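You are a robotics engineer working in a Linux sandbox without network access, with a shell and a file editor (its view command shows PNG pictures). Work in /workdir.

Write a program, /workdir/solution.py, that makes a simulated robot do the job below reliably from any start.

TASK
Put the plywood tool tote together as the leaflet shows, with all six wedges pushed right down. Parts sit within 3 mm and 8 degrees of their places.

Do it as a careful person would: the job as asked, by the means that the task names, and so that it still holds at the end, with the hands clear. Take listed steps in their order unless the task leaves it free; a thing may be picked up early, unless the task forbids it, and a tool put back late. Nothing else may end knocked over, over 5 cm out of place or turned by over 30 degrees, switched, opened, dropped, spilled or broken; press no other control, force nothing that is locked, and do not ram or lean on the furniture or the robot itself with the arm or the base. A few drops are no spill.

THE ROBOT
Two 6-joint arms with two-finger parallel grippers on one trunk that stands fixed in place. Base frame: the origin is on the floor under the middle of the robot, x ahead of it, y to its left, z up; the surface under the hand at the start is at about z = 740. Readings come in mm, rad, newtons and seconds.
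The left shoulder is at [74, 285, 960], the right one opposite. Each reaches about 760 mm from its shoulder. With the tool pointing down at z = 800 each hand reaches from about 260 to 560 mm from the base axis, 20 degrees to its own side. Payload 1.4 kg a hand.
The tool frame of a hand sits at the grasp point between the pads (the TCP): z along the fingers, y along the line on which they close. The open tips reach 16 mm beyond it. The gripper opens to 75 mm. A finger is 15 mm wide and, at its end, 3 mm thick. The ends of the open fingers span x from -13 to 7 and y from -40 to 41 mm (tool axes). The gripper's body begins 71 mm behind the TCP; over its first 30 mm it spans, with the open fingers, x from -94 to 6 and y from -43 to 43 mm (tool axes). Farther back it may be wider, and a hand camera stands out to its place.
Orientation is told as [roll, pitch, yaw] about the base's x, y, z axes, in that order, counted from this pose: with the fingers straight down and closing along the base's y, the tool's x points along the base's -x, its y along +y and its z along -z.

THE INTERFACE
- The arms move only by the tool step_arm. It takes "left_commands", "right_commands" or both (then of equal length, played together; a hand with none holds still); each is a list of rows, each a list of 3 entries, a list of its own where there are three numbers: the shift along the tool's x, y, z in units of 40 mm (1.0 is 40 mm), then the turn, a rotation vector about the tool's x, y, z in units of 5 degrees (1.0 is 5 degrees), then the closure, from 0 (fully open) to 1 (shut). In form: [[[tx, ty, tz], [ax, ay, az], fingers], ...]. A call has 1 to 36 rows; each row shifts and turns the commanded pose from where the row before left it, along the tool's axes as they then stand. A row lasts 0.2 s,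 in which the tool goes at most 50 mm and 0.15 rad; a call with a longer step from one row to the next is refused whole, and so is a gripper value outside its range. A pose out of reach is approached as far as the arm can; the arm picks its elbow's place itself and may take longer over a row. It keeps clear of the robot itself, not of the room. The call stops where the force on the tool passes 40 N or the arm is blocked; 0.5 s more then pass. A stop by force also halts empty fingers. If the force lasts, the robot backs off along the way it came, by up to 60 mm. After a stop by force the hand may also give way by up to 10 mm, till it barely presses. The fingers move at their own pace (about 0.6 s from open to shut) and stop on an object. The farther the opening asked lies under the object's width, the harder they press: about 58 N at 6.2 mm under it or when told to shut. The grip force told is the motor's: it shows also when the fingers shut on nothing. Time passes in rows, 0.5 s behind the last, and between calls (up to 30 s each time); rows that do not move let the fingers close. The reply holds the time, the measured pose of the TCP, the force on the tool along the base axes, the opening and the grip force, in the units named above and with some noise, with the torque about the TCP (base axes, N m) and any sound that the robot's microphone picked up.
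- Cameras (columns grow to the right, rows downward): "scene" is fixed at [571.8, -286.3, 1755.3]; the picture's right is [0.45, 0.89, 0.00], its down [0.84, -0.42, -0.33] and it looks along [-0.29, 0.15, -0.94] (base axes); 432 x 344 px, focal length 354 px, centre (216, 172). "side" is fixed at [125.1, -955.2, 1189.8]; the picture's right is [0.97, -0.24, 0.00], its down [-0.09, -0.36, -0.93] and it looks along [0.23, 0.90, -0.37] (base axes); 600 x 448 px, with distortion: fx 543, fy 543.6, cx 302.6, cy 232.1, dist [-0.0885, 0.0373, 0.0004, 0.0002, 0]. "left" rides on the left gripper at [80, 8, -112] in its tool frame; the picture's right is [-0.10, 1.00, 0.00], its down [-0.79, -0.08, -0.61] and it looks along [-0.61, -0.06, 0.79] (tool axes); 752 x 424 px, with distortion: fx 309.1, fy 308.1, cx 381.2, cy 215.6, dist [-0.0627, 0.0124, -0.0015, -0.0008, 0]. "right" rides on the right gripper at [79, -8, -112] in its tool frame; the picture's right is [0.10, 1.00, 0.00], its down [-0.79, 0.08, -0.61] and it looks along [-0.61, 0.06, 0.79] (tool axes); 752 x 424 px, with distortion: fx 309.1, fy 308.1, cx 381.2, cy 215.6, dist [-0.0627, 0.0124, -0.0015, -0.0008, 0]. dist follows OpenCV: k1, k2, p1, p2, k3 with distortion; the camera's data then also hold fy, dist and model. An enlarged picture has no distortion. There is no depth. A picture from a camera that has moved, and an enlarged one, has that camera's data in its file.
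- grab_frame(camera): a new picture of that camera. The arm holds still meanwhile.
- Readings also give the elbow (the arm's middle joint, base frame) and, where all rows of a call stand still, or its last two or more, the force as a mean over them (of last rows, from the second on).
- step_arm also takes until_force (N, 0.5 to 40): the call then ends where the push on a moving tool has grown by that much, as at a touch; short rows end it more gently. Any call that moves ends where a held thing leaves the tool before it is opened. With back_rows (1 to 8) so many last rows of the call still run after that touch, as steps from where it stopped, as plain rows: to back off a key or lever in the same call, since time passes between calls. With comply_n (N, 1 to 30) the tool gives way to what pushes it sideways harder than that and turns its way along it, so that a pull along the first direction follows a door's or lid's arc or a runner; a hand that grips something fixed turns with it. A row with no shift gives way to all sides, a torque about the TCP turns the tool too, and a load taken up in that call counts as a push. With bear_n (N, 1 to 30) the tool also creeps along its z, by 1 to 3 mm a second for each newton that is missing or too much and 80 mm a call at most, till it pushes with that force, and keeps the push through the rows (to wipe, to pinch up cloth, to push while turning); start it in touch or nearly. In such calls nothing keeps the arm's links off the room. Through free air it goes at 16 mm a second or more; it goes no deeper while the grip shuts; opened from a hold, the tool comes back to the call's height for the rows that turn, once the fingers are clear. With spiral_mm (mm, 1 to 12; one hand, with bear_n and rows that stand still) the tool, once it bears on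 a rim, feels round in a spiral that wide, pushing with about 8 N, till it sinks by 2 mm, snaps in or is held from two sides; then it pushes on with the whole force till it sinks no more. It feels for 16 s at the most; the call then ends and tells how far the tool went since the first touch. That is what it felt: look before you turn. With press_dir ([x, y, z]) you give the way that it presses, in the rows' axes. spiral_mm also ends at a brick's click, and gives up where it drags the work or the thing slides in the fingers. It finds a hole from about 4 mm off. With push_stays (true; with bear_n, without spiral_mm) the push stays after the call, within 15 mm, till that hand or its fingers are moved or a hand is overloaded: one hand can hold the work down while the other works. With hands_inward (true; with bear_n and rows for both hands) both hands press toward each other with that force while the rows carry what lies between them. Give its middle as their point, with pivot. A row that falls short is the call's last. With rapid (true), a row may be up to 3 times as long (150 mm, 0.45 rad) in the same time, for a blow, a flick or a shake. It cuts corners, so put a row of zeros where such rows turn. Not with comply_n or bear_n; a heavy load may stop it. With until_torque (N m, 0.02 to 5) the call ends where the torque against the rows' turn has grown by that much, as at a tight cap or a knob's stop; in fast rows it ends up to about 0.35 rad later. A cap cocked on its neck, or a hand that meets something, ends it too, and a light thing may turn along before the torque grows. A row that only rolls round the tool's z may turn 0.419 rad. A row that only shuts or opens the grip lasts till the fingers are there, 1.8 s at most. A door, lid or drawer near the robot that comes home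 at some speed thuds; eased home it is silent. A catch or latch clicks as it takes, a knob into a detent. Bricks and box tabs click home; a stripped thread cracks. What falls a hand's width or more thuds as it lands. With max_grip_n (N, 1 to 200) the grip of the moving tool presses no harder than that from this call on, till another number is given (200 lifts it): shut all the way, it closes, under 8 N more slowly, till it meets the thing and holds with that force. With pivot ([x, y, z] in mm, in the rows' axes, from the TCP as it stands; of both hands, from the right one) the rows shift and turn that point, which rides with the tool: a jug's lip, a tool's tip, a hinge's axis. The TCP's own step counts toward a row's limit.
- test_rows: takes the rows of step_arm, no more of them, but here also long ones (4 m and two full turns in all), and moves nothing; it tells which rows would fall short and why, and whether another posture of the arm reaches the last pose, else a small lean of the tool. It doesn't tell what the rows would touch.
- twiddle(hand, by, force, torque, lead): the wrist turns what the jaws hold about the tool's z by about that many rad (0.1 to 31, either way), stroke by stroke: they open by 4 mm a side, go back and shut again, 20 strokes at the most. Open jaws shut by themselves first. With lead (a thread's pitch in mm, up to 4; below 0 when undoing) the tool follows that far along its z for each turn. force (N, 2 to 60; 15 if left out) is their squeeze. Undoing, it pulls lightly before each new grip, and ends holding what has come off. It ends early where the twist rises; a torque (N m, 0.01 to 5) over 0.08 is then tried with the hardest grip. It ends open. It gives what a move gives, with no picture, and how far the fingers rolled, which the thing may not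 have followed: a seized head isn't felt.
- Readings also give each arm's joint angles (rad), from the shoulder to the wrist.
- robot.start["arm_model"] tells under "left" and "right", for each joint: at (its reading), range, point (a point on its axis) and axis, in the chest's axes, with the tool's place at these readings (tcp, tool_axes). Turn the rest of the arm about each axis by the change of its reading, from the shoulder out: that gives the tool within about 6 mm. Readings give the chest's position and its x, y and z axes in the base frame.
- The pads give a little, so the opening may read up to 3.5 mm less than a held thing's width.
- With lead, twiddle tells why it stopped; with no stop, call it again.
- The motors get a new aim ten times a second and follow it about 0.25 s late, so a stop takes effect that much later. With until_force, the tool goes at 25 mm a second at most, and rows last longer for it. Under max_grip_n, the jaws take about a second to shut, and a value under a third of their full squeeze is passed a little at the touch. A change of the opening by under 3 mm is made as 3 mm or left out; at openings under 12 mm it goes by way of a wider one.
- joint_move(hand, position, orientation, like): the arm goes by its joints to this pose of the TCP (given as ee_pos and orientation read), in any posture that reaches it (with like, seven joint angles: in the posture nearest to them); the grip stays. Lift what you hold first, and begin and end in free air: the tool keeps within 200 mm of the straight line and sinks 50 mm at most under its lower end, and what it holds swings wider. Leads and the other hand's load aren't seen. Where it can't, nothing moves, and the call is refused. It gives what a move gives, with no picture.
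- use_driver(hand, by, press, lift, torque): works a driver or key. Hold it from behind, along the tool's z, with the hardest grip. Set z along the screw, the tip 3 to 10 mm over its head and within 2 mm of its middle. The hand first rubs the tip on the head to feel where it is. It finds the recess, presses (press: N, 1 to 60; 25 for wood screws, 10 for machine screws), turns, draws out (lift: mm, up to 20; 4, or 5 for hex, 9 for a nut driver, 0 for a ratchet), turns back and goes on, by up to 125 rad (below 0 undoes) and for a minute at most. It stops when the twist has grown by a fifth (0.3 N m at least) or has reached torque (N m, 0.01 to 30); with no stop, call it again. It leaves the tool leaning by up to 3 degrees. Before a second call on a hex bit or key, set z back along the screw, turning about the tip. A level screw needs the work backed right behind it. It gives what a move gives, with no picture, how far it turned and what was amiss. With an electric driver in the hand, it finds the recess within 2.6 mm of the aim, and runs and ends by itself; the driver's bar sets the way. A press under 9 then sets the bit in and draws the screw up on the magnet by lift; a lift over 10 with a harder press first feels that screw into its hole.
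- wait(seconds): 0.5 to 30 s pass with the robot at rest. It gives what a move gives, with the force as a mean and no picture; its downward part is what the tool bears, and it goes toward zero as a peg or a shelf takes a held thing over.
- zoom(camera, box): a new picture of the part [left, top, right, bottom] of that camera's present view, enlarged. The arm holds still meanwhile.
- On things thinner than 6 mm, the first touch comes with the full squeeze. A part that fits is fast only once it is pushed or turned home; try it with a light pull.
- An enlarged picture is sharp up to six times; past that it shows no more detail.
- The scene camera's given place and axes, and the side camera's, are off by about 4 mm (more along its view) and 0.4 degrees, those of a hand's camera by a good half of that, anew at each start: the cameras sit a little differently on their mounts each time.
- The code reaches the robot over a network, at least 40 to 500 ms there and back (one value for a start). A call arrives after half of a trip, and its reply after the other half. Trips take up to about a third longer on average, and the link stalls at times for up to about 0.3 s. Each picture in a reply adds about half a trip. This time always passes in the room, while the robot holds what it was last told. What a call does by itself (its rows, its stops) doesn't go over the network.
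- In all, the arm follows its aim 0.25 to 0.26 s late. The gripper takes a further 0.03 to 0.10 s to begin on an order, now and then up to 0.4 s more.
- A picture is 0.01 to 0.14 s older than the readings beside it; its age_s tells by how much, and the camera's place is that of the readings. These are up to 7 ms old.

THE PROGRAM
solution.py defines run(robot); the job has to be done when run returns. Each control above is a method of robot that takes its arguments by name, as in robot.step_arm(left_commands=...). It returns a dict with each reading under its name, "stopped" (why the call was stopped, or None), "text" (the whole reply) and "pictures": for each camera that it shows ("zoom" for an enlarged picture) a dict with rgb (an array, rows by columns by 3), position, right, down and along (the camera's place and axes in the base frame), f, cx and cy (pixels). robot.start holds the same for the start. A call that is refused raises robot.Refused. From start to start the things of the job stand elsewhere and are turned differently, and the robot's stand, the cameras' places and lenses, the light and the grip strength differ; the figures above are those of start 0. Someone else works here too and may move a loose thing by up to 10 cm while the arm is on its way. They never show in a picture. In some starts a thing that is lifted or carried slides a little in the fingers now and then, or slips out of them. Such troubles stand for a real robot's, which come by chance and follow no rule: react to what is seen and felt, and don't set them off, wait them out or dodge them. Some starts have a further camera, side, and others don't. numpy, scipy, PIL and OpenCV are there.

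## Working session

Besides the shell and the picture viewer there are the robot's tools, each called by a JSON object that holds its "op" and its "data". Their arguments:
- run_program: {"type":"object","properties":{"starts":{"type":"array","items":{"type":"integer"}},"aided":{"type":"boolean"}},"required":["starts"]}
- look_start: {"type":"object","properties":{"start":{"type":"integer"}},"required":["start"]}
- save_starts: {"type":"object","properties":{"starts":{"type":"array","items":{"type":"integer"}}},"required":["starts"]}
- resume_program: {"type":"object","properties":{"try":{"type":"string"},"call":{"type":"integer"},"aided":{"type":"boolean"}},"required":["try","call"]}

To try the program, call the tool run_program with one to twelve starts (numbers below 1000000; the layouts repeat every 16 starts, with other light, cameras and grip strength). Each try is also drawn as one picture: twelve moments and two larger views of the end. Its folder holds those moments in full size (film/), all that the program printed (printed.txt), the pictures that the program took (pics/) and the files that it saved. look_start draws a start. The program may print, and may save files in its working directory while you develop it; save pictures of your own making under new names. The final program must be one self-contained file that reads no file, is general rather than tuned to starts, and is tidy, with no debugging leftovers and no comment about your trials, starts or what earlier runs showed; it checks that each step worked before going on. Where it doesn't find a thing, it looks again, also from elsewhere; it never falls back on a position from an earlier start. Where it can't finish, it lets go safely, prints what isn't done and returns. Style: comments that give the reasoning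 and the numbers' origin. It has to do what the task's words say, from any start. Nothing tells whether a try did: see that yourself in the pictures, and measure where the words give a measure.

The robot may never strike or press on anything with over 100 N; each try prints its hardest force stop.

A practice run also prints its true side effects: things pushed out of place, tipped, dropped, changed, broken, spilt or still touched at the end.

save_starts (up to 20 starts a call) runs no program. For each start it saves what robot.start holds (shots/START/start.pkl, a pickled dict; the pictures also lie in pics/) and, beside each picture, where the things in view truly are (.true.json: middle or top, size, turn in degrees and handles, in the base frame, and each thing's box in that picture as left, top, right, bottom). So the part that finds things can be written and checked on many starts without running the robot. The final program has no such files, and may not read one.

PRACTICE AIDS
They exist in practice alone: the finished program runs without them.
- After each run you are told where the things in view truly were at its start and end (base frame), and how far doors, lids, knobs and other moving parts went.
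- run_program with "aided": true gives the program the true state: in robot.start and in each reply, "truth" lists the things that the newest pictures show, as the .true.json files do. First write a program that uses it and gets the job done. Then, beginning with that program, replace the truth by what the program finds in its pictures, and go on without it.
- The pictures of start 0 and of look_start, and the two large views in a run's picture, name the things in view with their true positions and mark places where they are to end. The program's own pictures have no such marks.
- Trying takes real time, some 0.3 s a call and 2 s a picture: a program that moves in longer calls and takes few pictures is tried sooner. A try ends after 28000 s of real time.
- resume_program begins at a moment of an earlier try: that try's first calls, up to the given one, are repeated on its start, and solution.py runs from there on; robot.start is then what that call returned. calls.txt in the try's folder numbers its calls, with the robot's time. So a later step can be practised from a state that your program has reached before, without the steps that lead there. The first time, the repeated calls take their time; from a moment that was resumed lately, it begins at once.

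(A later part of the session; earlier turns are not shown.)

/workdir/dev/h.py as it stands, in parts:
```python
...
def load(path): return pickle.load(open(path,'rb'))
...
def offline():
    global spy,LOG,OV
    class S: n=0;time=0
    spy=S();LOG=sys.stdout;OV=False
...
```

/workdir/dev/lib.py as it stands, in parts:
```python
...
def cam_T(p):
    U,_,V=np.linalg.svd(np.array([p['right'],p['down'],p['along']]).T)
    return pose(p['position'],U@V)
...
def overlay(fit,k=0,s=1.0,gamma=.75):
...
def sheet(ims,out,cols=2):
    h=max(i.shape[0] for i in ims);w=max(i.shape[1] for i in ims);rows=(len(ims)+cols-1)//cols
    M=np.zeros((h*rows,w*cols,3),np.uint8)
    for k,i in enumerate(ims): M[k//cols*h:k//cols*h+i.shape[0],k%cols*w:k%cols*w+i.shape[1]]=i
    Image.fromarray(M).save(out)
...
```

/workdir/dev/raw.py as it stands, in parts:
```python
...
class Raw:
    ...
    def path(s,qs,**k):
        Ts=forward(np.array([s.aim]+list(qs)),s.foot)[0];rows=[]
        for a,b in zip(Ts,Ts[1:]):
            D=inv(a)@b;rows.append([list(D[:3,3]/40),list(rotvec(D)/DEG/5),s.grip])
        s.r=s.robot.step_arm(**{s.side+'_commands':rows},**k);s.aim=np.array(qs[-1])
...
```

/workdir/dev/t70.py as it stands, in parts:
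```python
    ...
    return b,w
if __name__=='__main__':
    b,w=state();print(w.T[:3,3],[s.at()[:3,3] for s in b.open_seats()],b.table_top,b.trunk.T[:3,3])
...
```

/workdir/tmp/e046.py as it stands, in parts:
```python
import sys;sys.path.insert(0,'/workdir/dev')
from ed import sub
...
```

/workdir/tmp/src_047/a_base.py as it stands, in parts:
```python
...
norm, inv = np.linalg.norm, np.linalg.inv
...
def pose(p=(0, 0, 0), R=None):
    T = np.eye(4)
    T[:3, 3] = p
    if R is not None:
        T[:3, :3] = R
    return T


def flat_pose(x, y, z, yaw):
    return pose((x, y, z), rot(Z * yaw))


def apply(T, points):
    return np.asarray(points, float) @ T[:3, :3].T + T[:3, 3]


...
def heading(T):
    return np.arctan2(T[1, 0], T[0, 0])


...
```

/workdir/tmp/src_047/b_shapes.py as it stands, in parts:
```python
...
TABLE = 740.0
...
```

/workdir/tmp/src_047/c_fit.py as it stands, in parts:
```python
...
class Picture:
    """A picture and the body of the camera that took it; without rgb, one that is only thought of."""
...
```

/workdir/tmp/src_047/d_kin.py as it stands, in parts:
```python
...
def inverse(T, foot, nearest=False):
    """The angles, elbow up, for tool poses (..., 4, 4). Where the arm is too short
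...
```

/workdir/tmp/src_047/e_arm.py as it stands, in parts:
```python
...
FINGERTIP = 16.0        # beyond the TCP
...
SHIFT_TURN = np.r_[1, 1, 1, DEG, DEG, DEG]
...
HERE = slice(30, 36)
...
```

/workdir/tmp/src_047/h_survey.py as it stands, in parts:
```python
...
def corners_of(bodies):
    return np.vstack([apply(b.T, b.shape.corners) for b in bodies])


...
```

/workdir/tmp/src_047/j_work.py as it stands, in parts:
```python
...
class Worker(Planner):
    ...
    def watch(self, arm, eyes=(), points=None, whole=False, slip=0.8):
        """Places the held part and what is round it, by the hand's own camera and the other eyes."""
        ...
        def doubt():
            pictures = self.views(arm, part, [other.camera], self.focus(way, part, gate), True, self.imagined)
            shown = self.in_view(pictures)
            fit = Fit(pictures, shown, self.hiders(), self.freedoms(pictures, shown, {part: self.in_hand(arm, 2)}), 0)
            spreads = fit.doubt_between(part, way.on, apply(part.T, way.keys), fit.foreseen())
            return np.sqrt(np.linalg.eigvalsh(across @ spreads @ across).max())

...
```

View /workdir/tmp/m1.png

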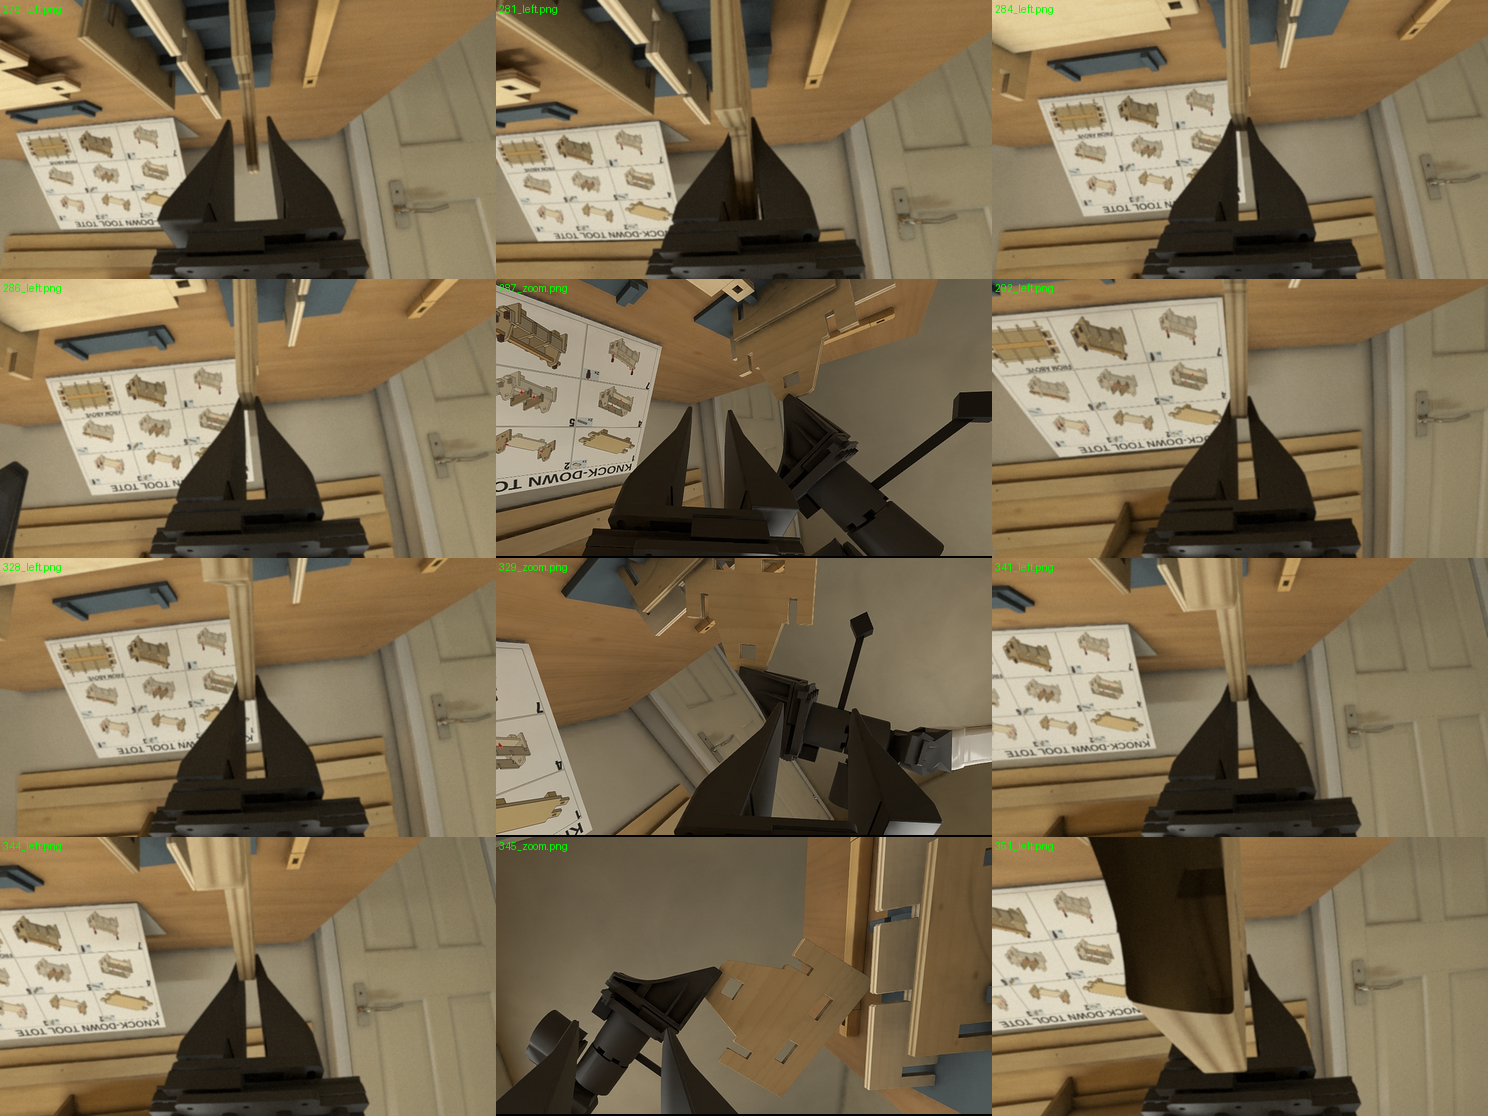

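View /workdir/tmp/m2.png

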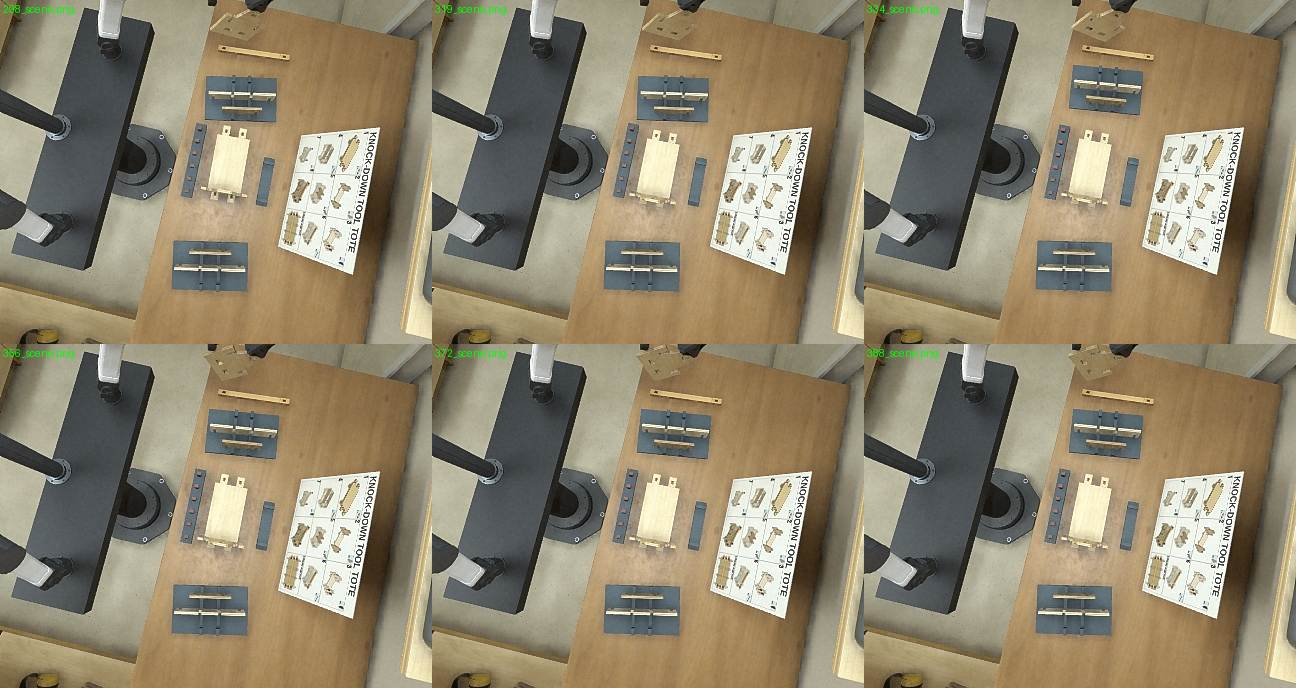

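```bash
cd /workdir; cat > dev/pm.py <<'EOF'
import sys, os, json, numpy as np
run=sys.argv[1]; a,b=int(sys.argv[2]),int(sys.argv[3])
calls=[l.split() for l in open(f'runs/{run}/calls.txt')]
pics=sorted([p for p in os.listdir(f'runs/{run}/pics') if p.endswith('.png') and not p.startswith('000')], key=lambda p:int(p.split('_')[0]))
k=0
for c in calls:
    s=''
    if c[-1] in('grab_frame','zoom'):
        p=pics[k]; k+=1
        j=json.load(open(f'runs/{run}/pics/'+p[:-3]+'json')) if os.path.exists(f'runs/{run}/pics/'+p[:-3]+'json') else {}
        s=f"{p} {j.get('position')} {j.get('along')}"
    if a<=int(c[0])<=b: print(*c,s)
EOF
python dev/pm.py 048_start324 236 312; cat dev/h.py; C=170 ./sl 049_start324 | head -60
```

```text
236 351.9 s step_arm 
237 353.6 s step_arm 
238 357.0 s step_arm 
239 357.2 s grab_frame 274_left.png [336.0, 391.8, 942.5] [0.9833, -0.0642, -0.1703]
240 359.6 s step_arm 
241 359.8 s grab_frame 276_left.png [352.8, 394.5, 913.9] [0.9797, -0.058, -0.1915]
242 363.6 s step_arm 
243 363.8 s grab_frame 278_left.png [394.9, 395.1, 864.9] [0.9801, -0.0596, -0.1895]
244 365.1 s step_arm 
245 367.2 s step_arm 
246 367.4 s grab_frame 281_left.png [394.3, 394.4, 893.8] [0.9796, -0.0519, -0.1945]
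247 370.9 s step_arm 
248 371.1 s grab_frame 284_left.png [394.5, 189.4, 958.3] [0.9819, 0.0133, -0.1893]
249 375.0 s step_arm 
250 375.2 s grab_frame 286_left.png [394.6, 189.3, 958.2] [0.982, 0.0133, -0.1884]
251 375.5 s zoom 287_zoom.png [453.3, -96.1, 968.6] [0.605, 0.7943, -0.0546]
252 380.4 s step_arm 
253 382.4 s step_arm 
254 383.4 s joint_move 
255 387.0 s step_arm 
256 387.2 s grab_frame 292_left.png [447.3, 190.2, 913.4] [0.9927, 0.0524, 0.1088]
257 387.5 s zoom 293_zoom.png [498.5, -171.5, 970.5] [0.3496, 0.9333, -0.0811]
258 392.1 s step_arm 
259 394.8 s step_arm 
260 398.5 s step_arm 
261 398.7 s grab_frame 298_scene.png [525.6, -111.8, 1818.1] [-0.0219, 0.0925, -0.9955]
262 399.1 s zoom 299_zoom.png [525.6, -111.8, 1818.1] [-0.0219, 0.0925, -0.9955]
263 399.4 s zoom 300_zoom.png [525.6, -111.8, 1818.1] [-0.0219, 0.0925, -0.9955]
264 399.8 s zoom 301_zoom.png [525.6, -111.8, 1818.1] [-0.0219, 0.0925, -0.9955]
265 400.2 s zoom 302_zoom.png [525.6, -111.8, 1818.1] [-0.0219, 0.0925, -0.9955]
266 400.8 s zoom 303_zoom.png [525.6, -111.8, 1818.1] [-0.0219, 0.0925, -0.9955]
267 401.1 s zoom 304_zoom.png [525.6, -111.8, 1818.1] [-0.0219, 0.0925, -0.9955]
268 406.6 s step_arm 
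269 406.8 s grab_frame 306_right.png [508.6, -101.1, 963.3] [0.0647, -0.28, -0.9578]
270 409.0 s step_arm 
271 409.2 s grab_frame 308_right.png [513.3, -89.8, 932.5] [0.0634, -0.2716, -0.9603]
272 412.1 s step_arm 
273 414.4 s step_arm 
274 414.6 s grab_frame 311_right.png [512.2, -80.9, 914.0] [0.0536, -0.2681, -0.9618]
275 415.8 s step_arm 
276 418.3 s step_arm 
277 419.4 s step_arm 
278 420.5 s step_arm 
279 422.2 s step_arm 
280 427.3 s step_arm 
281 427.5 s grab_frame 319_scene.png [525.6, -111.8, 1818.1] [-0.0219, 0.0925, -0.9955]
282 427.8 s zoom 320_zoom.png [525.6, -111.8, 1818.1] [-0.0219, 0.0925, -0.9955]
283 428.1 s zoom 321_zoom.png [525.6, -111.8, 1818.1] [-0.0219, 0.0925, -0.9955]
284 428.5 s zoom 322_zoom.png [525.6, -111.8, 1818.1] [-0.0219, 0.0925, -0.9955]
285 428.8 s zoom 323_zoom.png [525.6, -111.8, 1818.1] [-0.0219, 0.0925, -0.9955]
286 429.1 s zoom 324_zoom.png [525.6, -111.8, 1818.1] [-0.0219, 0.0925, -0.9955]
287 432.2 s step_arm 
288 433.1 s joint_move 
289 439.4 s step_arm 
290 439.5 s grab_frame 328_left.png [398.9, 178.8, 961.9] [0.9933, 0.0087, -0.115]
291 439.8 s zoom 329_zoom.png [446.2, -143.9, 982.8] [0.1716, 0.9535, 0.2478]
292 444.7 s step_arm 
293 447.2 s step_arm 
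294 450.7 s step_arm 
295 450.9 s grab_frame 334_scene.png [525.6, -111.8, 1818.1] [-0.0219, 0.0925, -0.9955]
296 451.2 s zoom 335_zoom.png [525.6, -111.8, 1818.1] [-0.0219, 0.0925, -0.9955]
297 451.6 s zoom 336_zoom.png [525.6, -111.8, 1818.1] [-0.0219, 0.0925, -0.9955]
298 452.1 s zoom 337_zoom.png [525.6, -111.8, 1818.1] [-0.0219, 0.0925, -0.9955]
299 452.4 s zoom 338_zoom.png [525.6, -111.8, 1818.1] [-0.0219, 0.0925, -0.9955]
300 452.7 s zoom 339_zoom.png [525.6, -111.8, 1818.1] [-0.0219, 0.0925, -0.9955]
301 454.6 s step_arm 
302 454.8 s grab_frame 341_left.png [383.3, 367.0, 958.5] [0.9906, 0.1032, -0.0897]
303 463.6 s step_arm 
304 464.7 s step_arm 
305 464.9 s grab_frame 344_left.png [383.9, 366.1, 958.0] [0.9912, 0.0991, -0.0868]
306 465.1 s zoom 345_zoom.png [594.7, 6.1, 969.6] [-0.4195, 0.8867, 0.1943]
307 472.1 s step_arm 
308 473.8 s step_arm 
309 474.7 s joint_move 
310 480.3 s step_arm 
311 480.5 s grab_frame 351_left.png [418.6, 373.0, 928.3] [0.9944, 0.0879, 0.0585]
312 480.8 s zoom 352_zoom.png [505.3, 12.0, 979.7] [-0.1479, 0.9856, -0.0822]
"""dev harness: records calls, saves overlays of fits, checkpoints"""
import lib,copyreg,traceback,io
from lib import *
_names={id(v):k for k,v in vars(lib).items() if isinstance(v,Shape)}
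for i,s in enumerate(FINGERS): _names[id(s)]=f'FINGERS[{i}]'
for i,s in enumerate(LINKS): _names[id(s)]=f'LINKS[{i}]'
def _shape(n): return eval(n,vars(lib))
copyreg.pickle(Shape,lambda s:(_shape,(_names[id(s)],)))
def _shape_name(s): return _names.get(id(s))
def _none(): return None
class Spy:
    def __init__(s,robot):
        s.robot=robot;s.start=robot.start;s.Refused=robot.Refused;s.n=0;s.time=robot.start['time'];s.last=robot.start;s.truth=robot.start.get('truth');s.log=[];s.worst=0
    def __reduce__(s): return (_none,())
    def __getattr__(s,name):
        f=getattr(s.robot,name)
        def call(**k):
            s.n+=1
            r=f(**k);s.time=r.get('time',s.time)
            if 'left_ee_pos' in r: s.last=r
            if r.get('truth') is not None and r.get('pictures'): s.truth=r['truth']
            if r.get('stopped'): say('  !! stopped:',r['stopped'])
            t=r.get('text','')
            for line in t.splitlines():
                if 'sound' in line.lower() or 'hear' in line.lower(): say('  !! ',line[:150])
            s.log.append((s.n,name,k,{a:b for a,b in r.items() if a not in('pictures','truth')}))
            return r
        return call
spy=None;LOG=None;OV=True;count=[0]
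def say(*a):
    LOG.write(f'[{spy.n:4d} {spy.time:6.1f}] '+' '.join(str(x) for x in a)+'\n');LOG.flush()
lib.say=say
_fit=Bench.fit
def fit(self,pictures,free=None,tries=2,**k):
    before={t:t.T for t in self.things+[a.hand for a in self.arms]};t0=time.process_time()
    pre=dumps((self,pictures,free,tries,k)) if OV=='keep' else None
    f=_fit(self,pictures,free,tries,**k)
    count[0]+=1;tag=f'{spy.n:04d}_{count[0]%10}'
    txt=[]
    for b in f.free:
        if b in before:
            d=difference(b.T,before[b])
            if norm(d[:3])>1 or norm(d[3:])>DEG: txt.append(f'{b.name[:5]}:{d[:3].round(1).tolist()}{(d[3:]/DEG).round(1).tolist()}'.replace(' ',''))
    sup=' '.join(f'{b.name[:3]}{f.seen(b)[0]}/{f.seen(b)[1]*100:.0f}' for b in f.shown if f.seen(b)[0]>8 and (f.seen(b)[1]<.6 or (free and b in free) or b.name=='floor'))
    say(f'  fit {tag} {"".join(p.camera.name[0] for p in pictures)} {time.process_time()-t0:.1f}s',' '.join(txt),'|',sup)
    if OV:
        ims=[overlay(f,i) for i in range(len(pictures))]
        h=max(i.shape[0] for i in ims)
        cv2.imwrite(f'o{tag}.jpg',np.hstack([np.pad(i,((0,h-i.shape[0]),(0,0),(0,0))) for i in ims])[...,::-1],[1,88])
        if pre: open(f'f{tag}.pkl','wb').write(pre)
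    return f
Bench.fit=fit
def _pic(camera,rgb,f,centre,dist,size):
    d={'f':f[0],'fy':f[1],'cx':centre[0]+.5,'cy':centre[1]+.5,'dist':dist,'size':size}
    if rgb is not None: d['rgb']=cv2.imdecode(rgb,1)
    return Picture(d,camera)
copyreg.pickle(Picture,lambda p:(_pic,(p.camera,None if p.rgb is None else cv2.imencode('.png',p.rgb)[1],p.f,p.centre,p.dist,p.size)))
def dumps(x): return pickle.dumps(x)
def keep(name,x): open(name+'.pkl','wb').write(dumps(x))
def load(path): return pickle.load(open(path,'rb'))
def attach(job,robot):
    job.robot=robot
    for a in job.arms: a.robot=robot
def begin(robot):
    global spy,LOG
    spy=Spy(robot);LOG=open('log.txt','w');return spy
def offline():
    global spy,LOG,OV
    class S: n=0;time=0
    spy=S();LOG=sys.stdout;OV=False
_picture=Bench.picture
PICS=[]
def picture(self,*a,**k):
    p=_picture(self,*a,**k)
    if OV=='keep': keep(f'p{spy.n:04d}',(self,p,a,k))
    return p
Bench.picture=picture
def guarded(f):
    try: f()
    except Exception:
        say(traceback.format_exc());print(traceback.format_exc().strip().splitlines()[-1][:200])
    keep('calls',spy.log)

_run=Arm.run
def run_(self,path):
    r=_run(self,path)
    if VERBOSE: say('      ran',len(path),'lag',((self.aim-self.q)/DEG).round(2),'F',spy.last[self.side+'_wrist_force'])
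    return r
VERBOSE=False
Arm.run=run_

def patch(job):
    for a in job.arms:
        for k,v in dict(joints=None,failures=[],push=np.zeros(6),grasp=None,goal=None,tries=0,way_out=None,lie=a.held and a.held.local).items(): a.__dict__.setdefault(k,v)
    if not hasattr(job,'table_top'):
        feet=corners_of([job.block]+job.of(HOLDER));job.table_top=np.array([(feet[:,0].min(),feet[:,1].min()-190),(760,feet[:,1].max()+190)]);job.floor_place=job.floor.T
    if not getattr(job,'walls',0):
        feet=corners_of([job.block]+job.of(HOLDER));job.walls=[Body("wall", WALL, pose(Y * y)) for y in (feet[:, 1].min() - 460, feet[:, 1].max() + 460)]
    job.__dict__.setdefault('waiting',None);job.__dict__.setdefault('missing',[]);job.__dict__.setdefault('doubted',set())
    if getattr(job,'steps',0) and not hasattr(job.steps[0][0],'kind'): job.steps=job.seats()
def surveyed(s):
    b=load(sorted(glob.glob(f'/workdir/runs/02[01]_start{s}/ck_*.pkl'))[0]);patch(b);return b

[ 20 24.9] ===== block [417. 121. 768.] part [451. 125. 761.] left 1.0 left 0.0 ask 0.0 lean 15 w 12.0 [41.1][26.8][25.6][25.8][21.5]
[ 50 77.3] stirred 2.5 [-3.5 2. 0. ] [14.6][1.1][1.] left[1.1] (41, 1.0)
[ 59 86.5] ===== block [412. 78. 768.] part [451. 27. 761.] left 1.1 left 0.0 ask 0.0 lean 25 w 12.0 
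[ 59 86.5] back off left [10.] [42.5][26.][14.][-0.] left[-0.] (41, 0.97)
[ 88 129.4] DOUBTED [('wedge', array([437., -10., 776.]))] 
[ 96 139.4] ===== block [416. -59. 768.] part [455. -89. 761.] right 1.1 left 0.0 ask 0.0 lean 15 w 12.0 [43.2][25.1][26.7][15.7][0.3] left[0.3] (41, 1.0)
[ 129 190.8] DOUBTED [('wedge', array([436., -13., 776.]))] 
[ 136 196.4] ===== table [ 458. -208. 748.] part [434. -13. 776.] right 4.3 left 0 ask 0.73 lean 0 w 12.0 
[ 140 226.0] TROUBLE the wedge is not where it should be 
[ 152 243.1] FOUND wedge [451. -18. 761.] [0. 0. 1.] 
[ 152 243.1] ===== block [411. 32. 768.] part [451. -18. 761.] left 1.1 left 0.0 ask 0.0 lean 30 w 16.0 [42.7][25.8][21.1]
[ 175 282.9] stirred 2.5 [-3.4 2.2 0. ] [12.2][0.2] left[0.6] (38, 1.0)
[ 182 290.0] SLIDE [-21. -21.] -3 cost [4.] 2.4 left floor 0.5 
[ 201 318.0] ===== rest [538. 457. 748.] part [689. -6. 767.] left 4.1 left 4 ask 0.5 lean 20 w 20.0 [13.8 18.7][-0.7 -0. ] left[-0.3 0.3] (228, 0.93)
[ 221 356.5] ===== end [549. -78. 740.] part [ 570. -404. 749.] right 1.8 left 0 ask 0.0 lean 40 w 9.0  d0.20 [50.3 50.5][42.8 42.9][39.3 38.2]
[ 252 410.8] stirred 2.5 [2.9 0.2 1. ] [13.7 15.7][-0.2 0.3] left[0.3 0.5] (256, 0.73)
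[ 264 423.5] ===== end [533. 130. 740.] part [539. 383. 749.] left 1.7 left 0 ask 0.0 lean 40 w 9.0 
[ 277 444.9] back off right [10.]  d0.24 [48.5 48.7][43. 43.][6.4 4.3][0.3 0.4] left[0.4 0. ] (192, 0.84)
[ 303 478.6] ===== wedge [576. -88. 776.] part [414. -57. 768.] right 5.4 left 0.0 ask 0.6 lean 35 w 16.0 
[ 303 478.6] back off right [13.]  d0.50 [45.3][21.5][25.9][27.2][19.8]
[ 340 557.5] stirred 2.5 [-2.3 -1.2 -0.1] [9.3][0.3][-0.1] left[-0.] (89, 0.96) left[3. 5.3] (112, 0.79) d0.28 [3.8 5.7][0.3 0.3] left[0.2 0.4] (256, 0.76)
[ 383 614.5] ===== wedge [502. 136. 776.] part [405. 35. 769.] left 4.3 left 5.2 ask 1.5 lean 45 w 16.0 
[ 383 614.5] back off left [11.]  d0.40 [43.3][25.][25.7][26.5][21.2]
[ 422 698.1] stirred 2.5 [-4.5 0.9 0. ] [13.8][5.1][5.1] left[0.3] (52, 0.98)
[ 435 708.3] PRESS left 12 lean 37 1.6 
[ 435 708.3] back off left [11.]  left[-0.1] (53, 0.98) left[-0.6] (48, 0.97)
[ 447 730.0] ===== wedge [558. 139. 776.] part [397. 125. 769.] left 4.1 left 0.0 ask 0.0 lean 30 w 16.0 
[ 447 730.0] back off left [3.]  d0.48 [44.7][27.9][16.3][1.6][-0.2] left[0.1] (38, 1.0)
[ 484 786.2] ===== wedge [508. -96. 776.] part [ 414. -103. 768.] right 2.8 left 0.0 ask 0.0 lean 45 w 16.0 
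[ 500 815.6] back off left [12.]  d0.28 [45.][25.4][14.9][5.1][0.6] left[0.6] (86, 0.91)
[ 527 845.4] DOUBTED [('end', array([528., 124., 740.]))] 
[ 528 851.8] back off right [8.] 
[ 536 859.0] ===== side [588. 23. 776.] part [ 561. -348. 749.] right 3.3 left 0 ask 0.0 lean 50 w 56.6  d0.39 [80.4 78.7][60.4 59.7][57.9 58.3][51.4 50. ][37.5 36.8][24.
[ 574 923.4] stirred 2.5 [-0.8 -0.5 0. ] [16.8 16. ][-0.5 -0.9] left[-0.5 -0.2] (170, 0.83)
[ 584 932.3] ===== side [471. 17. 776.] part [539. 329. 749.] left 1.3 left 0 ask 0.0 lean 30 w 9.0 
[ 594 947.5] back off right [12.]  d0.32 [72.8 71.8][55.5 54.6][45.9 44.8][30.4 29.6][30.4 30.2][26.2 27.8]
[ 623 997.3] stirred 2.5 [-1.3 0.9 0. ] [19.6 17.3][0.1 0.7] left[-0.1 0.6] (262, 0.80)
[ 633 1006.2] ===== divider [525. -15. 776.] part [ 550. -294. 749.] right 1.3 left 0 ask 0.0 lean 40 w 9.0  d0.36 [78.9 77.4][57.3 58.2][56.1 56.9][59.8 59.6][56.2 54.1]
[ 671 1070.6] stirred 2.5 [-4. -2.8 0. ] [37.5 41.7][32.3 32.5][32. 32.][28. 26.9]
[ 685 1091.2] stirred 2.5 [-1.6 -2.3 0. ] [22.3 21.8][0.1 0.4] left[0.4 1.1] (155, 0.87)
[ 695 1100.4] ===== divider [524. 52. 776.] part [539. 274. 749.] left 1.1 left 0 ask 0.0 lean 30 w 9.0  d0.32 [76.5 78. ][60.4 59.7][46.8 46.7][32.2 32.2][20. 20.5][-0.4
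[ 734 1155.7] ===== bar [525. 19. 866.] part [534. 456. 748.] left 3.9 left 0 ask 0.8 lean 30 w 20.0  d0.42 [263.6][251.8][240.9][232.]
[ 759 1196.2] TROUBLE the bar drags the tote along  d0.39 [266.6][251.9][245.]
[ 785 1246.4] stirred 2.5 [-3. 0. 6.] [240.7][229.1]
[ 790 1250.2] TROUBLE the bar drags the tote along [26.4 24.6][2.7 3.6] left[1.3 1. ] (228, 0.89)
[ 813 1284.5] ===== bar [526. -31. 866.] part [567. 523. 748.] left 5.8 left 0 ask 0.0 lean 30 w 20.0  d0.39 [267.5][252.4][253.4][253.8][244.6]
[ 843 1333.6] stirred 2.5 [-3.9 -0. 4.8] [234.][189.9][145.9][102.3][58.4] d0.40 [58.2][44.1][34.7]
[ 869 1368.5] stirred 2.5 [-2.6 -0. 1.1] [25.6][1.][-0.9][-1.1][-0.6] left[-0.1] (342, 0.96)
[ 888 1387.2] ===== wedge [ 527. -148. 874.] part [409. -11. 768.] right 3.4 left 0.0 ask 0.6 lean 25 w 16.0 
[ 888 1387.2] back off left [11.]  d0.24 [31.][26.5][15.5][10.9][10.3] left[-0.1] (87, 1.0)
[ 931 1452.9] PRESS right 12 lean 22 0.5  left[-0.3] (53, 0.98) left[-0.5] (47, 1.0)
[ 941 1468.1] ===== wedge [526. 84. 874.] part [402. 80. 768.] left 2.1 left 0.0 ask 0.0 lean 55 w 16.0  d0.29 [35.4][25.3][13.8][0.5][-0.1] left[-0.] (65, 1.0)
```

```bash
cd /workdir; ls runs/049_start324/ck_* | tr '\n' ' '; cat runs/048_start324/pics/284_left.json; cat runs/048_start324/pics/287_zoom.json; cat dev/lib.py | head -30; sed -n 1,200p src/c_fit.py | head -130; ls dev | tr '\n' ' '
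```

```text
runs/049_start324/ck_108.pkl runs/049_start324/ck_129.pkl runs/049_start324/ck_136.pkl runs/049_start324/ck_140.pkl runs/049_start324/ck_152.pkl runs/049_start324/ck_162.pkl runs/049_start324/ck_182.pkl runs/049_start324/ck_20.pkl runs/049_start324/ck_201.pkl runs/049_start324/ck_211.pkl runs/049_start324/ck_221.pkl runs/049_start324/ck_232.pkl runs/049_start324/ck_264.pkl runs/049_start324/ck_274.pkl runs/049_start324/ck_303.pkl runs/049_start324/ck_314.pkl runs/049_start324/ck_32.pkl runs/049_start324/ck_353.pkl runs/049_start324/ck_366.pkl runs/049_start324/ck_383.pkl runs/049_start324/ck_395.pkl runs/049_start324/ck_435.pkl runs/049_start324/ck_447.pkl runs/049_start324/ck_458.pkl runs/049_start324/ck_484.pkl runs/049_start324/ck_496.pkl runs/049_start324/ck_527.pkl runs/049_start324/ck_536.pkl runs/049_start324/ck_548.pkl runs/049_start324/ck_584.pkl runs/049_start324/ck_59.pkl runs/049_start324/ck_594.pkl runs/049_start324/ck_633.pkl runs/049_start324/ck_645.pkl runs/049_start324/ck_695.pkl runs/049_start324/ck_70.pkl runs/049_start324/ck_705.pkl runs/049_start324/ck_734.pkl runs/049_start324/ck_744.pkl runs/049_start324/ck_759.pkl runs/049_start324/ck_772.pkl runs/049_start324/ck_790.pkl runs/049_start324/ck_803.pkl runs/049_start324/ck_813.pkl runs/049_start324/ck_822.pkl runs/049_start324/ck_88.pkl runs/049_start324/ck_888.pkl runs/049_start324/ck_902.pkl runs/049_start324/ck_931.pkl runs/049_start324/ck_941.pkl runs/049_start324/ck_954.pkl runs/049_start324/ck_96.pkl runs/049_start324/ck_980.pkl {"position": [394.5, 189.4, 958.3], "right": [-0.0063, 0.9992, 0.0374], "down": [0.1896, -0.0356, 0.9812], "along": [0.9819, 0.0133, -0.1893], "f": 309.1, "cx": 381.2, "cy": 215.6, "fy": 308.1, "dist": [-0.0627, 0.0124, -0.0015, -0.0008, 0], "model": "radial",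 "age_s": 0.123}{"position": [453.3, -96.1, 968.6], "right": [-0.7847, 0.6065, 0.1283], "down": [0.135, -0.0347, 0.9902], "along": [0.605, 0.7943, -0.0546], "f": 319.2, "cx": 329.1, "cy": 241.1, "age_s": 0.139}import glob,os,sys,pickle,time
_ns=globals()
for _f in sorted(glob.glob('/workdir/src/*.py')):
    exec(compile(open(_f).read(),_f,'exec'),_ns)
np.set_printoptions(precision=2,suppress=True,linewidth=200)
from PIL import Image
def cam_T(p):
    U,_,V=np.linalg.svd(np.array([p['right'],p['down'],p['along']]).T)
    return pose(p['position'],U@V)
def read_T(r,side): return pose(r[side+'_ee_pos'],Rotation.from_euler('xyz',r[side+'_orientation']).as_matrix()@TOOL_DOWN)
def overlay(fit,k=0,s=1.0,gamma=.75):
    pic=fit.pictures[k]
    im=cv2.resize((255*(pic.rgb/255.)**gamma).astype(np.uint8),None,fx=s,fy=s,interpolation=cv2.INTER_CUBIC)
    pixels,normal,span,fine,J,owners=fit._points(pic)
    if len(pixels):
        pl,st=fit._peaks(pic,pixels,normal,span,3*fine+1)
        ok=(st*np.exp(-.5*(pl/1.5/fine[:,None])**2)).max(1)>.25
        for p,d,o in zip(pixels,span,ok):
            a=((p-d*.25+.5)*s-.5)*16;b=((p+d*.25+.5)*s-.5)*16
            cv2.line(im,tuple(int(v) for v in a),tuple(int(v) for v in b),(0,255,0) if o else (255,0,255),1,cv2.LINE_AA,4)
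    return im
def sheet(ims,out,cols=2):
    h=max(i.shape[0] for i in ims);w=max(i.shape[1] for i in ims);rows=(len(ims)+cols-1)//cols
    M=np.zeros((h*rows,w*cols,3),np.uint8)
    for k,i in enumerate(ims): M[k//cols*h:k//cols*h+i.shape[0],k%cols*w:k%cols*w+i.shape[1]]=i
    Image.fromarray(M).save(out)
def truth_T(t):
    c=np.array(t['centre']);y=t['yaw']*DEG;n=t['name']
    if n=='handle bar': return flat_pose(*c,y)
    if n=='wedge':
# ---------------------------------------------------------------------------
# Fitting the models' edges to pictures
# ---------------------------------------------------------------------------

class Picture:
    """A picture and the body of the camera that took it; without rgb, one that is only thought of."""

    def __init__(self, data, camera):
        self.camera, self.rgb = camera, data.get("rgb")
        self.f = np.array([data["f"], data.get("fy") or data["f"]], float)
        # The given centre counts from the picture's corner, arrays from the first pixel's middle.
        self.centre = np.array([data["cx"], data["cy"]], float) - 0.5
        self.dist = np.array(data["dist"], float) if data.get("dist") is not None else np.zeros(5)
        self.size = np.array(data["size"] if self.rgb is None else self.rgb.shape[1::-1])
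        if self.rgb is not None:
            # Logarithms make an edge in shadow as strong as one in the light. Shadows
            # hardly change the two colour ratios, so these count for more.
            r, g, b = cv2.split(np.log(cv2.GaussianBlur(self.rgb.astype(np.float32), (0, 0), 0.7) + 25))
            self.tones = cv2.merge([(r + g + b) / 3, 1.2 * (r - b), 1.2 * (r - g)])

    def fixed(self):
        """The picture with a camera of its own, which stays where it is when the hand moves on."""
        picture = copy.copy(self)
        picture.camera = Body(self.camera.name, None, self.camera.T)
        return picture

    def project(self, points):
        """Pixels and depths of points of the base frame."""
        local = apply(inv(self.camera.T), points)
        depth = local[..., 2]
        xy = np.clip(local[..., :2] / np.maximum(depth, 1.0)[..., None], -2, 2)
        x, y = xy[..., 0], xy[..., 1]
        k1, k2, p1, p2, k3 = self.dist
        r2 = x * x + y * y
        radial = 1 + r2 * (k1 + r2 * (k2 + r2 * k3))
        bent = np.stack([x * radial + 2 * p1 * x * y + p2 * (r2 + 2 * x * x),
                         y * radial + p1 * (r2 + 2 * y * y) + 2 * p2 * x * y], -1)
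        return bent * self.f + self.centre, depth

    def within(self, pixels, depth, border=2):
        return (depth > 25) & (pixels > border).all(-1) & (pixels < self.size - 1 - border).all(-1)

    def rays(self, pixels):
        """Directions, in the base frame, of pixels (n, 2)."""
        K = np.array([[self.f[0], 0, self.centre[0]], [0, self.f[1], self.centre[1]], [0, 0, 1]])
        xy = cv2.undistortPoints(np.asarray(pixels, float).reshape(-1, 1, 2), K, self.dist)[:, 0]
        return np.c_[xy, np.ones(len(xy))] @ self.camera.T[:3, :3].T

    def sample(self, image, pixels):
        pixels = pixels.astype(np.float32)
        return cv2.remap(image, pixels[..., 0], pixels[..., 1], cv2.INTER_LINEAR, borderMode=cv2.BORDER_REPLICATE)


def lens_of(data):
    return {**{key: data.get(key) for key in ("f", "fy", "cx", "cy", "dist")}, "size": data["rgb"].shape[1::-1]}


def unhidden(eye, points, bodies):
    """Which points none of the bodies hides from the eye."""
    seen = np.ones(len(points), bool)
    rays = points - eye
    lengths = norm(rays, axis=1)
    for body in bodies:
        T = body.T
        middle = apply(T, body.shape.middle) - eye
        nearest = rays * (np.clip(rays @ middle / lengths ** 2, 0, 1))[:, None]
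        near = seen & (norm(nearest - middle, axis=1) < body.shape.radius + body.margin + 1)
        if near.any():
            back = inv(T)
            seen[near] = ~body.shape.hides(apply(back, eye), apply(back, points[near]), body.margin)
    return seen


def loose(shift, degrees, axes=None, pivot=(0, 0, 0)):
    """How far a pose may be off (one sigma), as columns of twists. The numbers
    hold along and about the given axes; the turns go round pivot, which is
    told from the body's origin in base axes."""
    axes = np.eye(3) if axes is None else axes[:3, :3]
    shift, turn = np.broadcast_to(shift, 3), np.broadcast_to(degrees, 3) * DEG
    columns = [np.r_[axes[:, i] * shift[i], 0, 0, 0] for i in range(3) if shift[i]]
    columns += [turn[i] * np.r_[cross(np.asarray(pivot, float), axes[:, i]), axes[:, i]] for i in range(3) if turn[i]]
    return np.array(columns).T


def on_table(shift, degrees):
    return loose((shift, shift, 0), (0, 0, degrees))


class Fit:
    """Moves the free bodies (a dict of body: twists from loose()) till the edges
    of the shown bodies lie on edges in the pictures. Ply layers and shadows give
    false edges, so each model point keeps several candidates, and many poses
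    are tried before the best few are polished."""

    PEAKS = 6           # candidate edges kept for a model point
    CLUTTER = 0.25      # strength that explains a point no better than chance
    WEIGHT = 0.25       # neighbouring points share their errors, so each counts a quarter

    def __init__(self, pictures, shown, hiding, free, tries=3):
        self.pictures, self.shown, self.hiding = pictures, shown, hiding
        self.free = sorted(free, key=lambda b: sum(b.rides_on(other) for other in free))
        self.basis = [free[b] for b in self.free]
        self.before = [(b.local, b.T[:3, :3]) for b in self.free]
        ends = np.cumsum([0] + [b.shape[1] for b in self.basis])
        self.spans = [slice(a, b) for a, b in zip(ends, ends[1:])]
        self.size = ends[-1]
        self.random = np.random.default_rng(0)
        if tries:
            self._solve(tries)

    def undo(self):
        for body, (local, _) in zip(self.free, self.before):
            body.local = local

    def _place(self, z):
        self.undo()
        for body, basis, span in zip(self.free, self.basis, self.spans):
            body.T = twisted(body.T, basis @ z[span])

    def _points(self, picture):
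        """The edge points in view: pixels, normals, lengths, errors (in pixels, half of one being noise),
        derivatives and owners."""
        camera = picture.camera.T
        eye = camera[:3, 3]
        rows, owners = [], []
        for k, body in enumerate(self.shown):
            T, e = body.T, body.shape.edge
            to_eye = apply(inv(T), eye) - e[:, :3]
            n1, n2 = e[:, 6:9], e[:, 9:12]
            f1, f2 = (to_eye * n1).sum(1, keepdims=True), (to_eye * n2).sum(1, keepdims=True)
__pycache__ basic.py cfg.py chk.py crop.py crop2.py drive.py e1.py e2.py e3.py e4.py e5.py ed.py exp1.py h.py kin.py lib.py ortho.py plot.py pm.py raw.py sc.py stub.py t1.py t10.py t11.py t12.py t13.py t14.py t15.py t16.py t17.py t18.py t2.py t20.py t21.py t22.py t23.py t24.py t25.py t26.py t27.py t28.py t29.py t3.py t30.py t31.py t32.py t33.py t34.py t35.py t36.py t37.py t38.py t39.py t4.py t40.py t41.py t42.py t43.py t44.py t45.py t46.py t5.py t50.py t51.py t52.py t53.py t54.py t55.py t56.py t57.py t58.py t59.py t6.py t60.py t61.py t62.py t63.py t64.py t65.py t66.py t67.py t7.py t70.py t71.py t72.py t73.py t74.py t75.py t8.py t9.py 
```

```bash
cd /workdir; cat > dev/t80.py <<'EOF'
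import sys,json; sys.path.insert(0,'/workdir/dev')
import h
from h import *
offline()
job=load('/workdir/runs/049_start324/ck_274.pkl')
P='/workdir/runs/048_start324/pics/'
L,R=job.arms
def data(n):
    f=glob.glob(P+f'{n:03d}_*.png')[0]
    d=json.load(open(f[:-3]+'json')); d['rgb']=np.array(Image.open(f).convert('RGB')); return d
def nominal(side):
    st=pickle.load(open('/workdir/shots/0/start.pkl','rb')) if 0 else None
# nominal camera on the tool
def local_of(side):
    s=1 if side=='left' else -1
    r=np.array([-0.10*s,1,0]);d=np.array([-0.79,-0.08*s,-0.61]);a=np.array([-0.61,-0.06*s,0.79])
    U,_,V=np.linalg.svd(np.array([r,d,a]).T); return pose([80 if s>0 else 79,8*s,-112],U@V)
def put(arm,n,gap):
    d=data(n); T=cam_T(d)@inv(local_of(arm.side))
    q=inverse(T,arm.foot); arm.q=arm.aim=q; arm.gap=gap
    for finger, sign in zip(arm.fingers, (1, -1)): finger.local = pose(Y * sign * gap / 2)
    arm.doubt[HERE,HERE]+=np.diag((np.r_[2,2,2,.5,.5,.5]*SHIFT_TURN)**2)
    arm.show(q,0)
    return Picture(d,arm.camera)
print('grasp',L.grasp['T'].round(2),L.grasp['depth'],L.gap, apply(L.grasp['T'],FINGERTIP*Z))
if __name__=='__main__':
    # bench as it was
    sc=Picture(data(298),job.scene)
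    job.floor.T=flat_pose(535,6,TABLE,heading(job.floor.T))
    put(R,236,75)
    ims=[]
    queue=[]
    job.picture=lambda cam,*a,**k: queue.pop(0)
    def show(f):
        ims.extend(overlay(f,i) for i in range(len(f.pictures)))
    queue[:]=[put(L,281,L.gap)]; show(job.watch(L,slip=1.0))
    queue[:]=[put(L,284,L.gap)]; show(job.watch(L,whole=True)); print(L.has_slid)
    queue[:]=[put(L,286,L.gap),put(R,287,25)]; show(job.watch(L,[R.camera],corners_of([L.held]),True,2))
    queue[:]=[put(L,292,L.gap),put(R,293,75)]; show(job.watch(L,[R.camera],corners_of([L.held]),True,2))
    sheet(ims,'tmp/m1.png',2)
EOF
python dev/t80.py
```

```text
grasp [[ -0.77   0.     0.64 -10.28]
 [  0.     1.     0.     0.  ]
 [ -0.64   0.    -0.77  82.26]
 [  0.     0.     0.     1.  ]] 61.0 8.8 [ 0.  0. 70.]
[   0    0.0]   fit 0000_1 l 0.3s bar:[-5.8,10.8,0.0][0.0,0.0,2.8] end:[0.9,0.1,-1.3][0.1,-1.3,0.2] | flo24/21 end74/66
[   0    0.0]      in hand [ 0.5 -0.2  0.2  0.   1.3  0.4] (74, 0.6621621621621622)
[   0    0.0]   fit 0000_2 l 0.3s floor:[7.3,20.4,0.0][0.0,0.0,-1.3] rest:[0.9,-1.1,0.0][0.0,0.0,0.1] holde:[-1.1,-1.4,0.0][0.0,0.0,-0.9] left:[-0.2,4.4,0.8][0.1,-0.0,-0.2] end:[4.4,20.1,0.0][0.0,0.0,-1.4] end:[-1.1,5.4,1.0][0.6,1.0,0.2] | flo63/92 hol40/12 end84/58 sid72/0 div40/32
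[   0    0.0]      in hand [ 1.  -0.   0.2  0.7  0.3 -0.1] (84, 0.5833333333333334)
False
[   0    0.0]   fit 0000_3 lr 0.7s rest:[0.8,-0.9,0.0][0.0,0.0,-0.1] bar:[14.3,0.7,0.0][0.0,0.0,0.2] right:[0.0,5.3,-3.5][0.0,-0.5,0.1] end:[0.1,1.2,-0.9][0.7,0.1,0.3] | flo102/95 hol141/17 end270/24 sid150/15 div149/11
[   0    0.0]      in hand [ 1.   0.1 -0.5  0.8 -0.  -0.2] (270, 0.23703703703703705)
[   0    0.0]   fit 0000_4 lr 0.3s floor:[0.8,0.8,0.0][0.0,0.0,-0.1] block:[-1.2,-0.4,0.0][0.0,0.0,0.7] right:[0.9,-2.7,0.9][0.1,0.3,-0.6] end:[-2.8,0.6,0.4][0.8,1.6,0.2] | flo74/100 bar13/31 hol144/17 end236/16 sid124/26 div104/5 wed22/50
[   0    0.0]      in hand [ 1.5  0.   0.5  0.5 -1.6 -0.8] (236, 0.16101694915254236)
```

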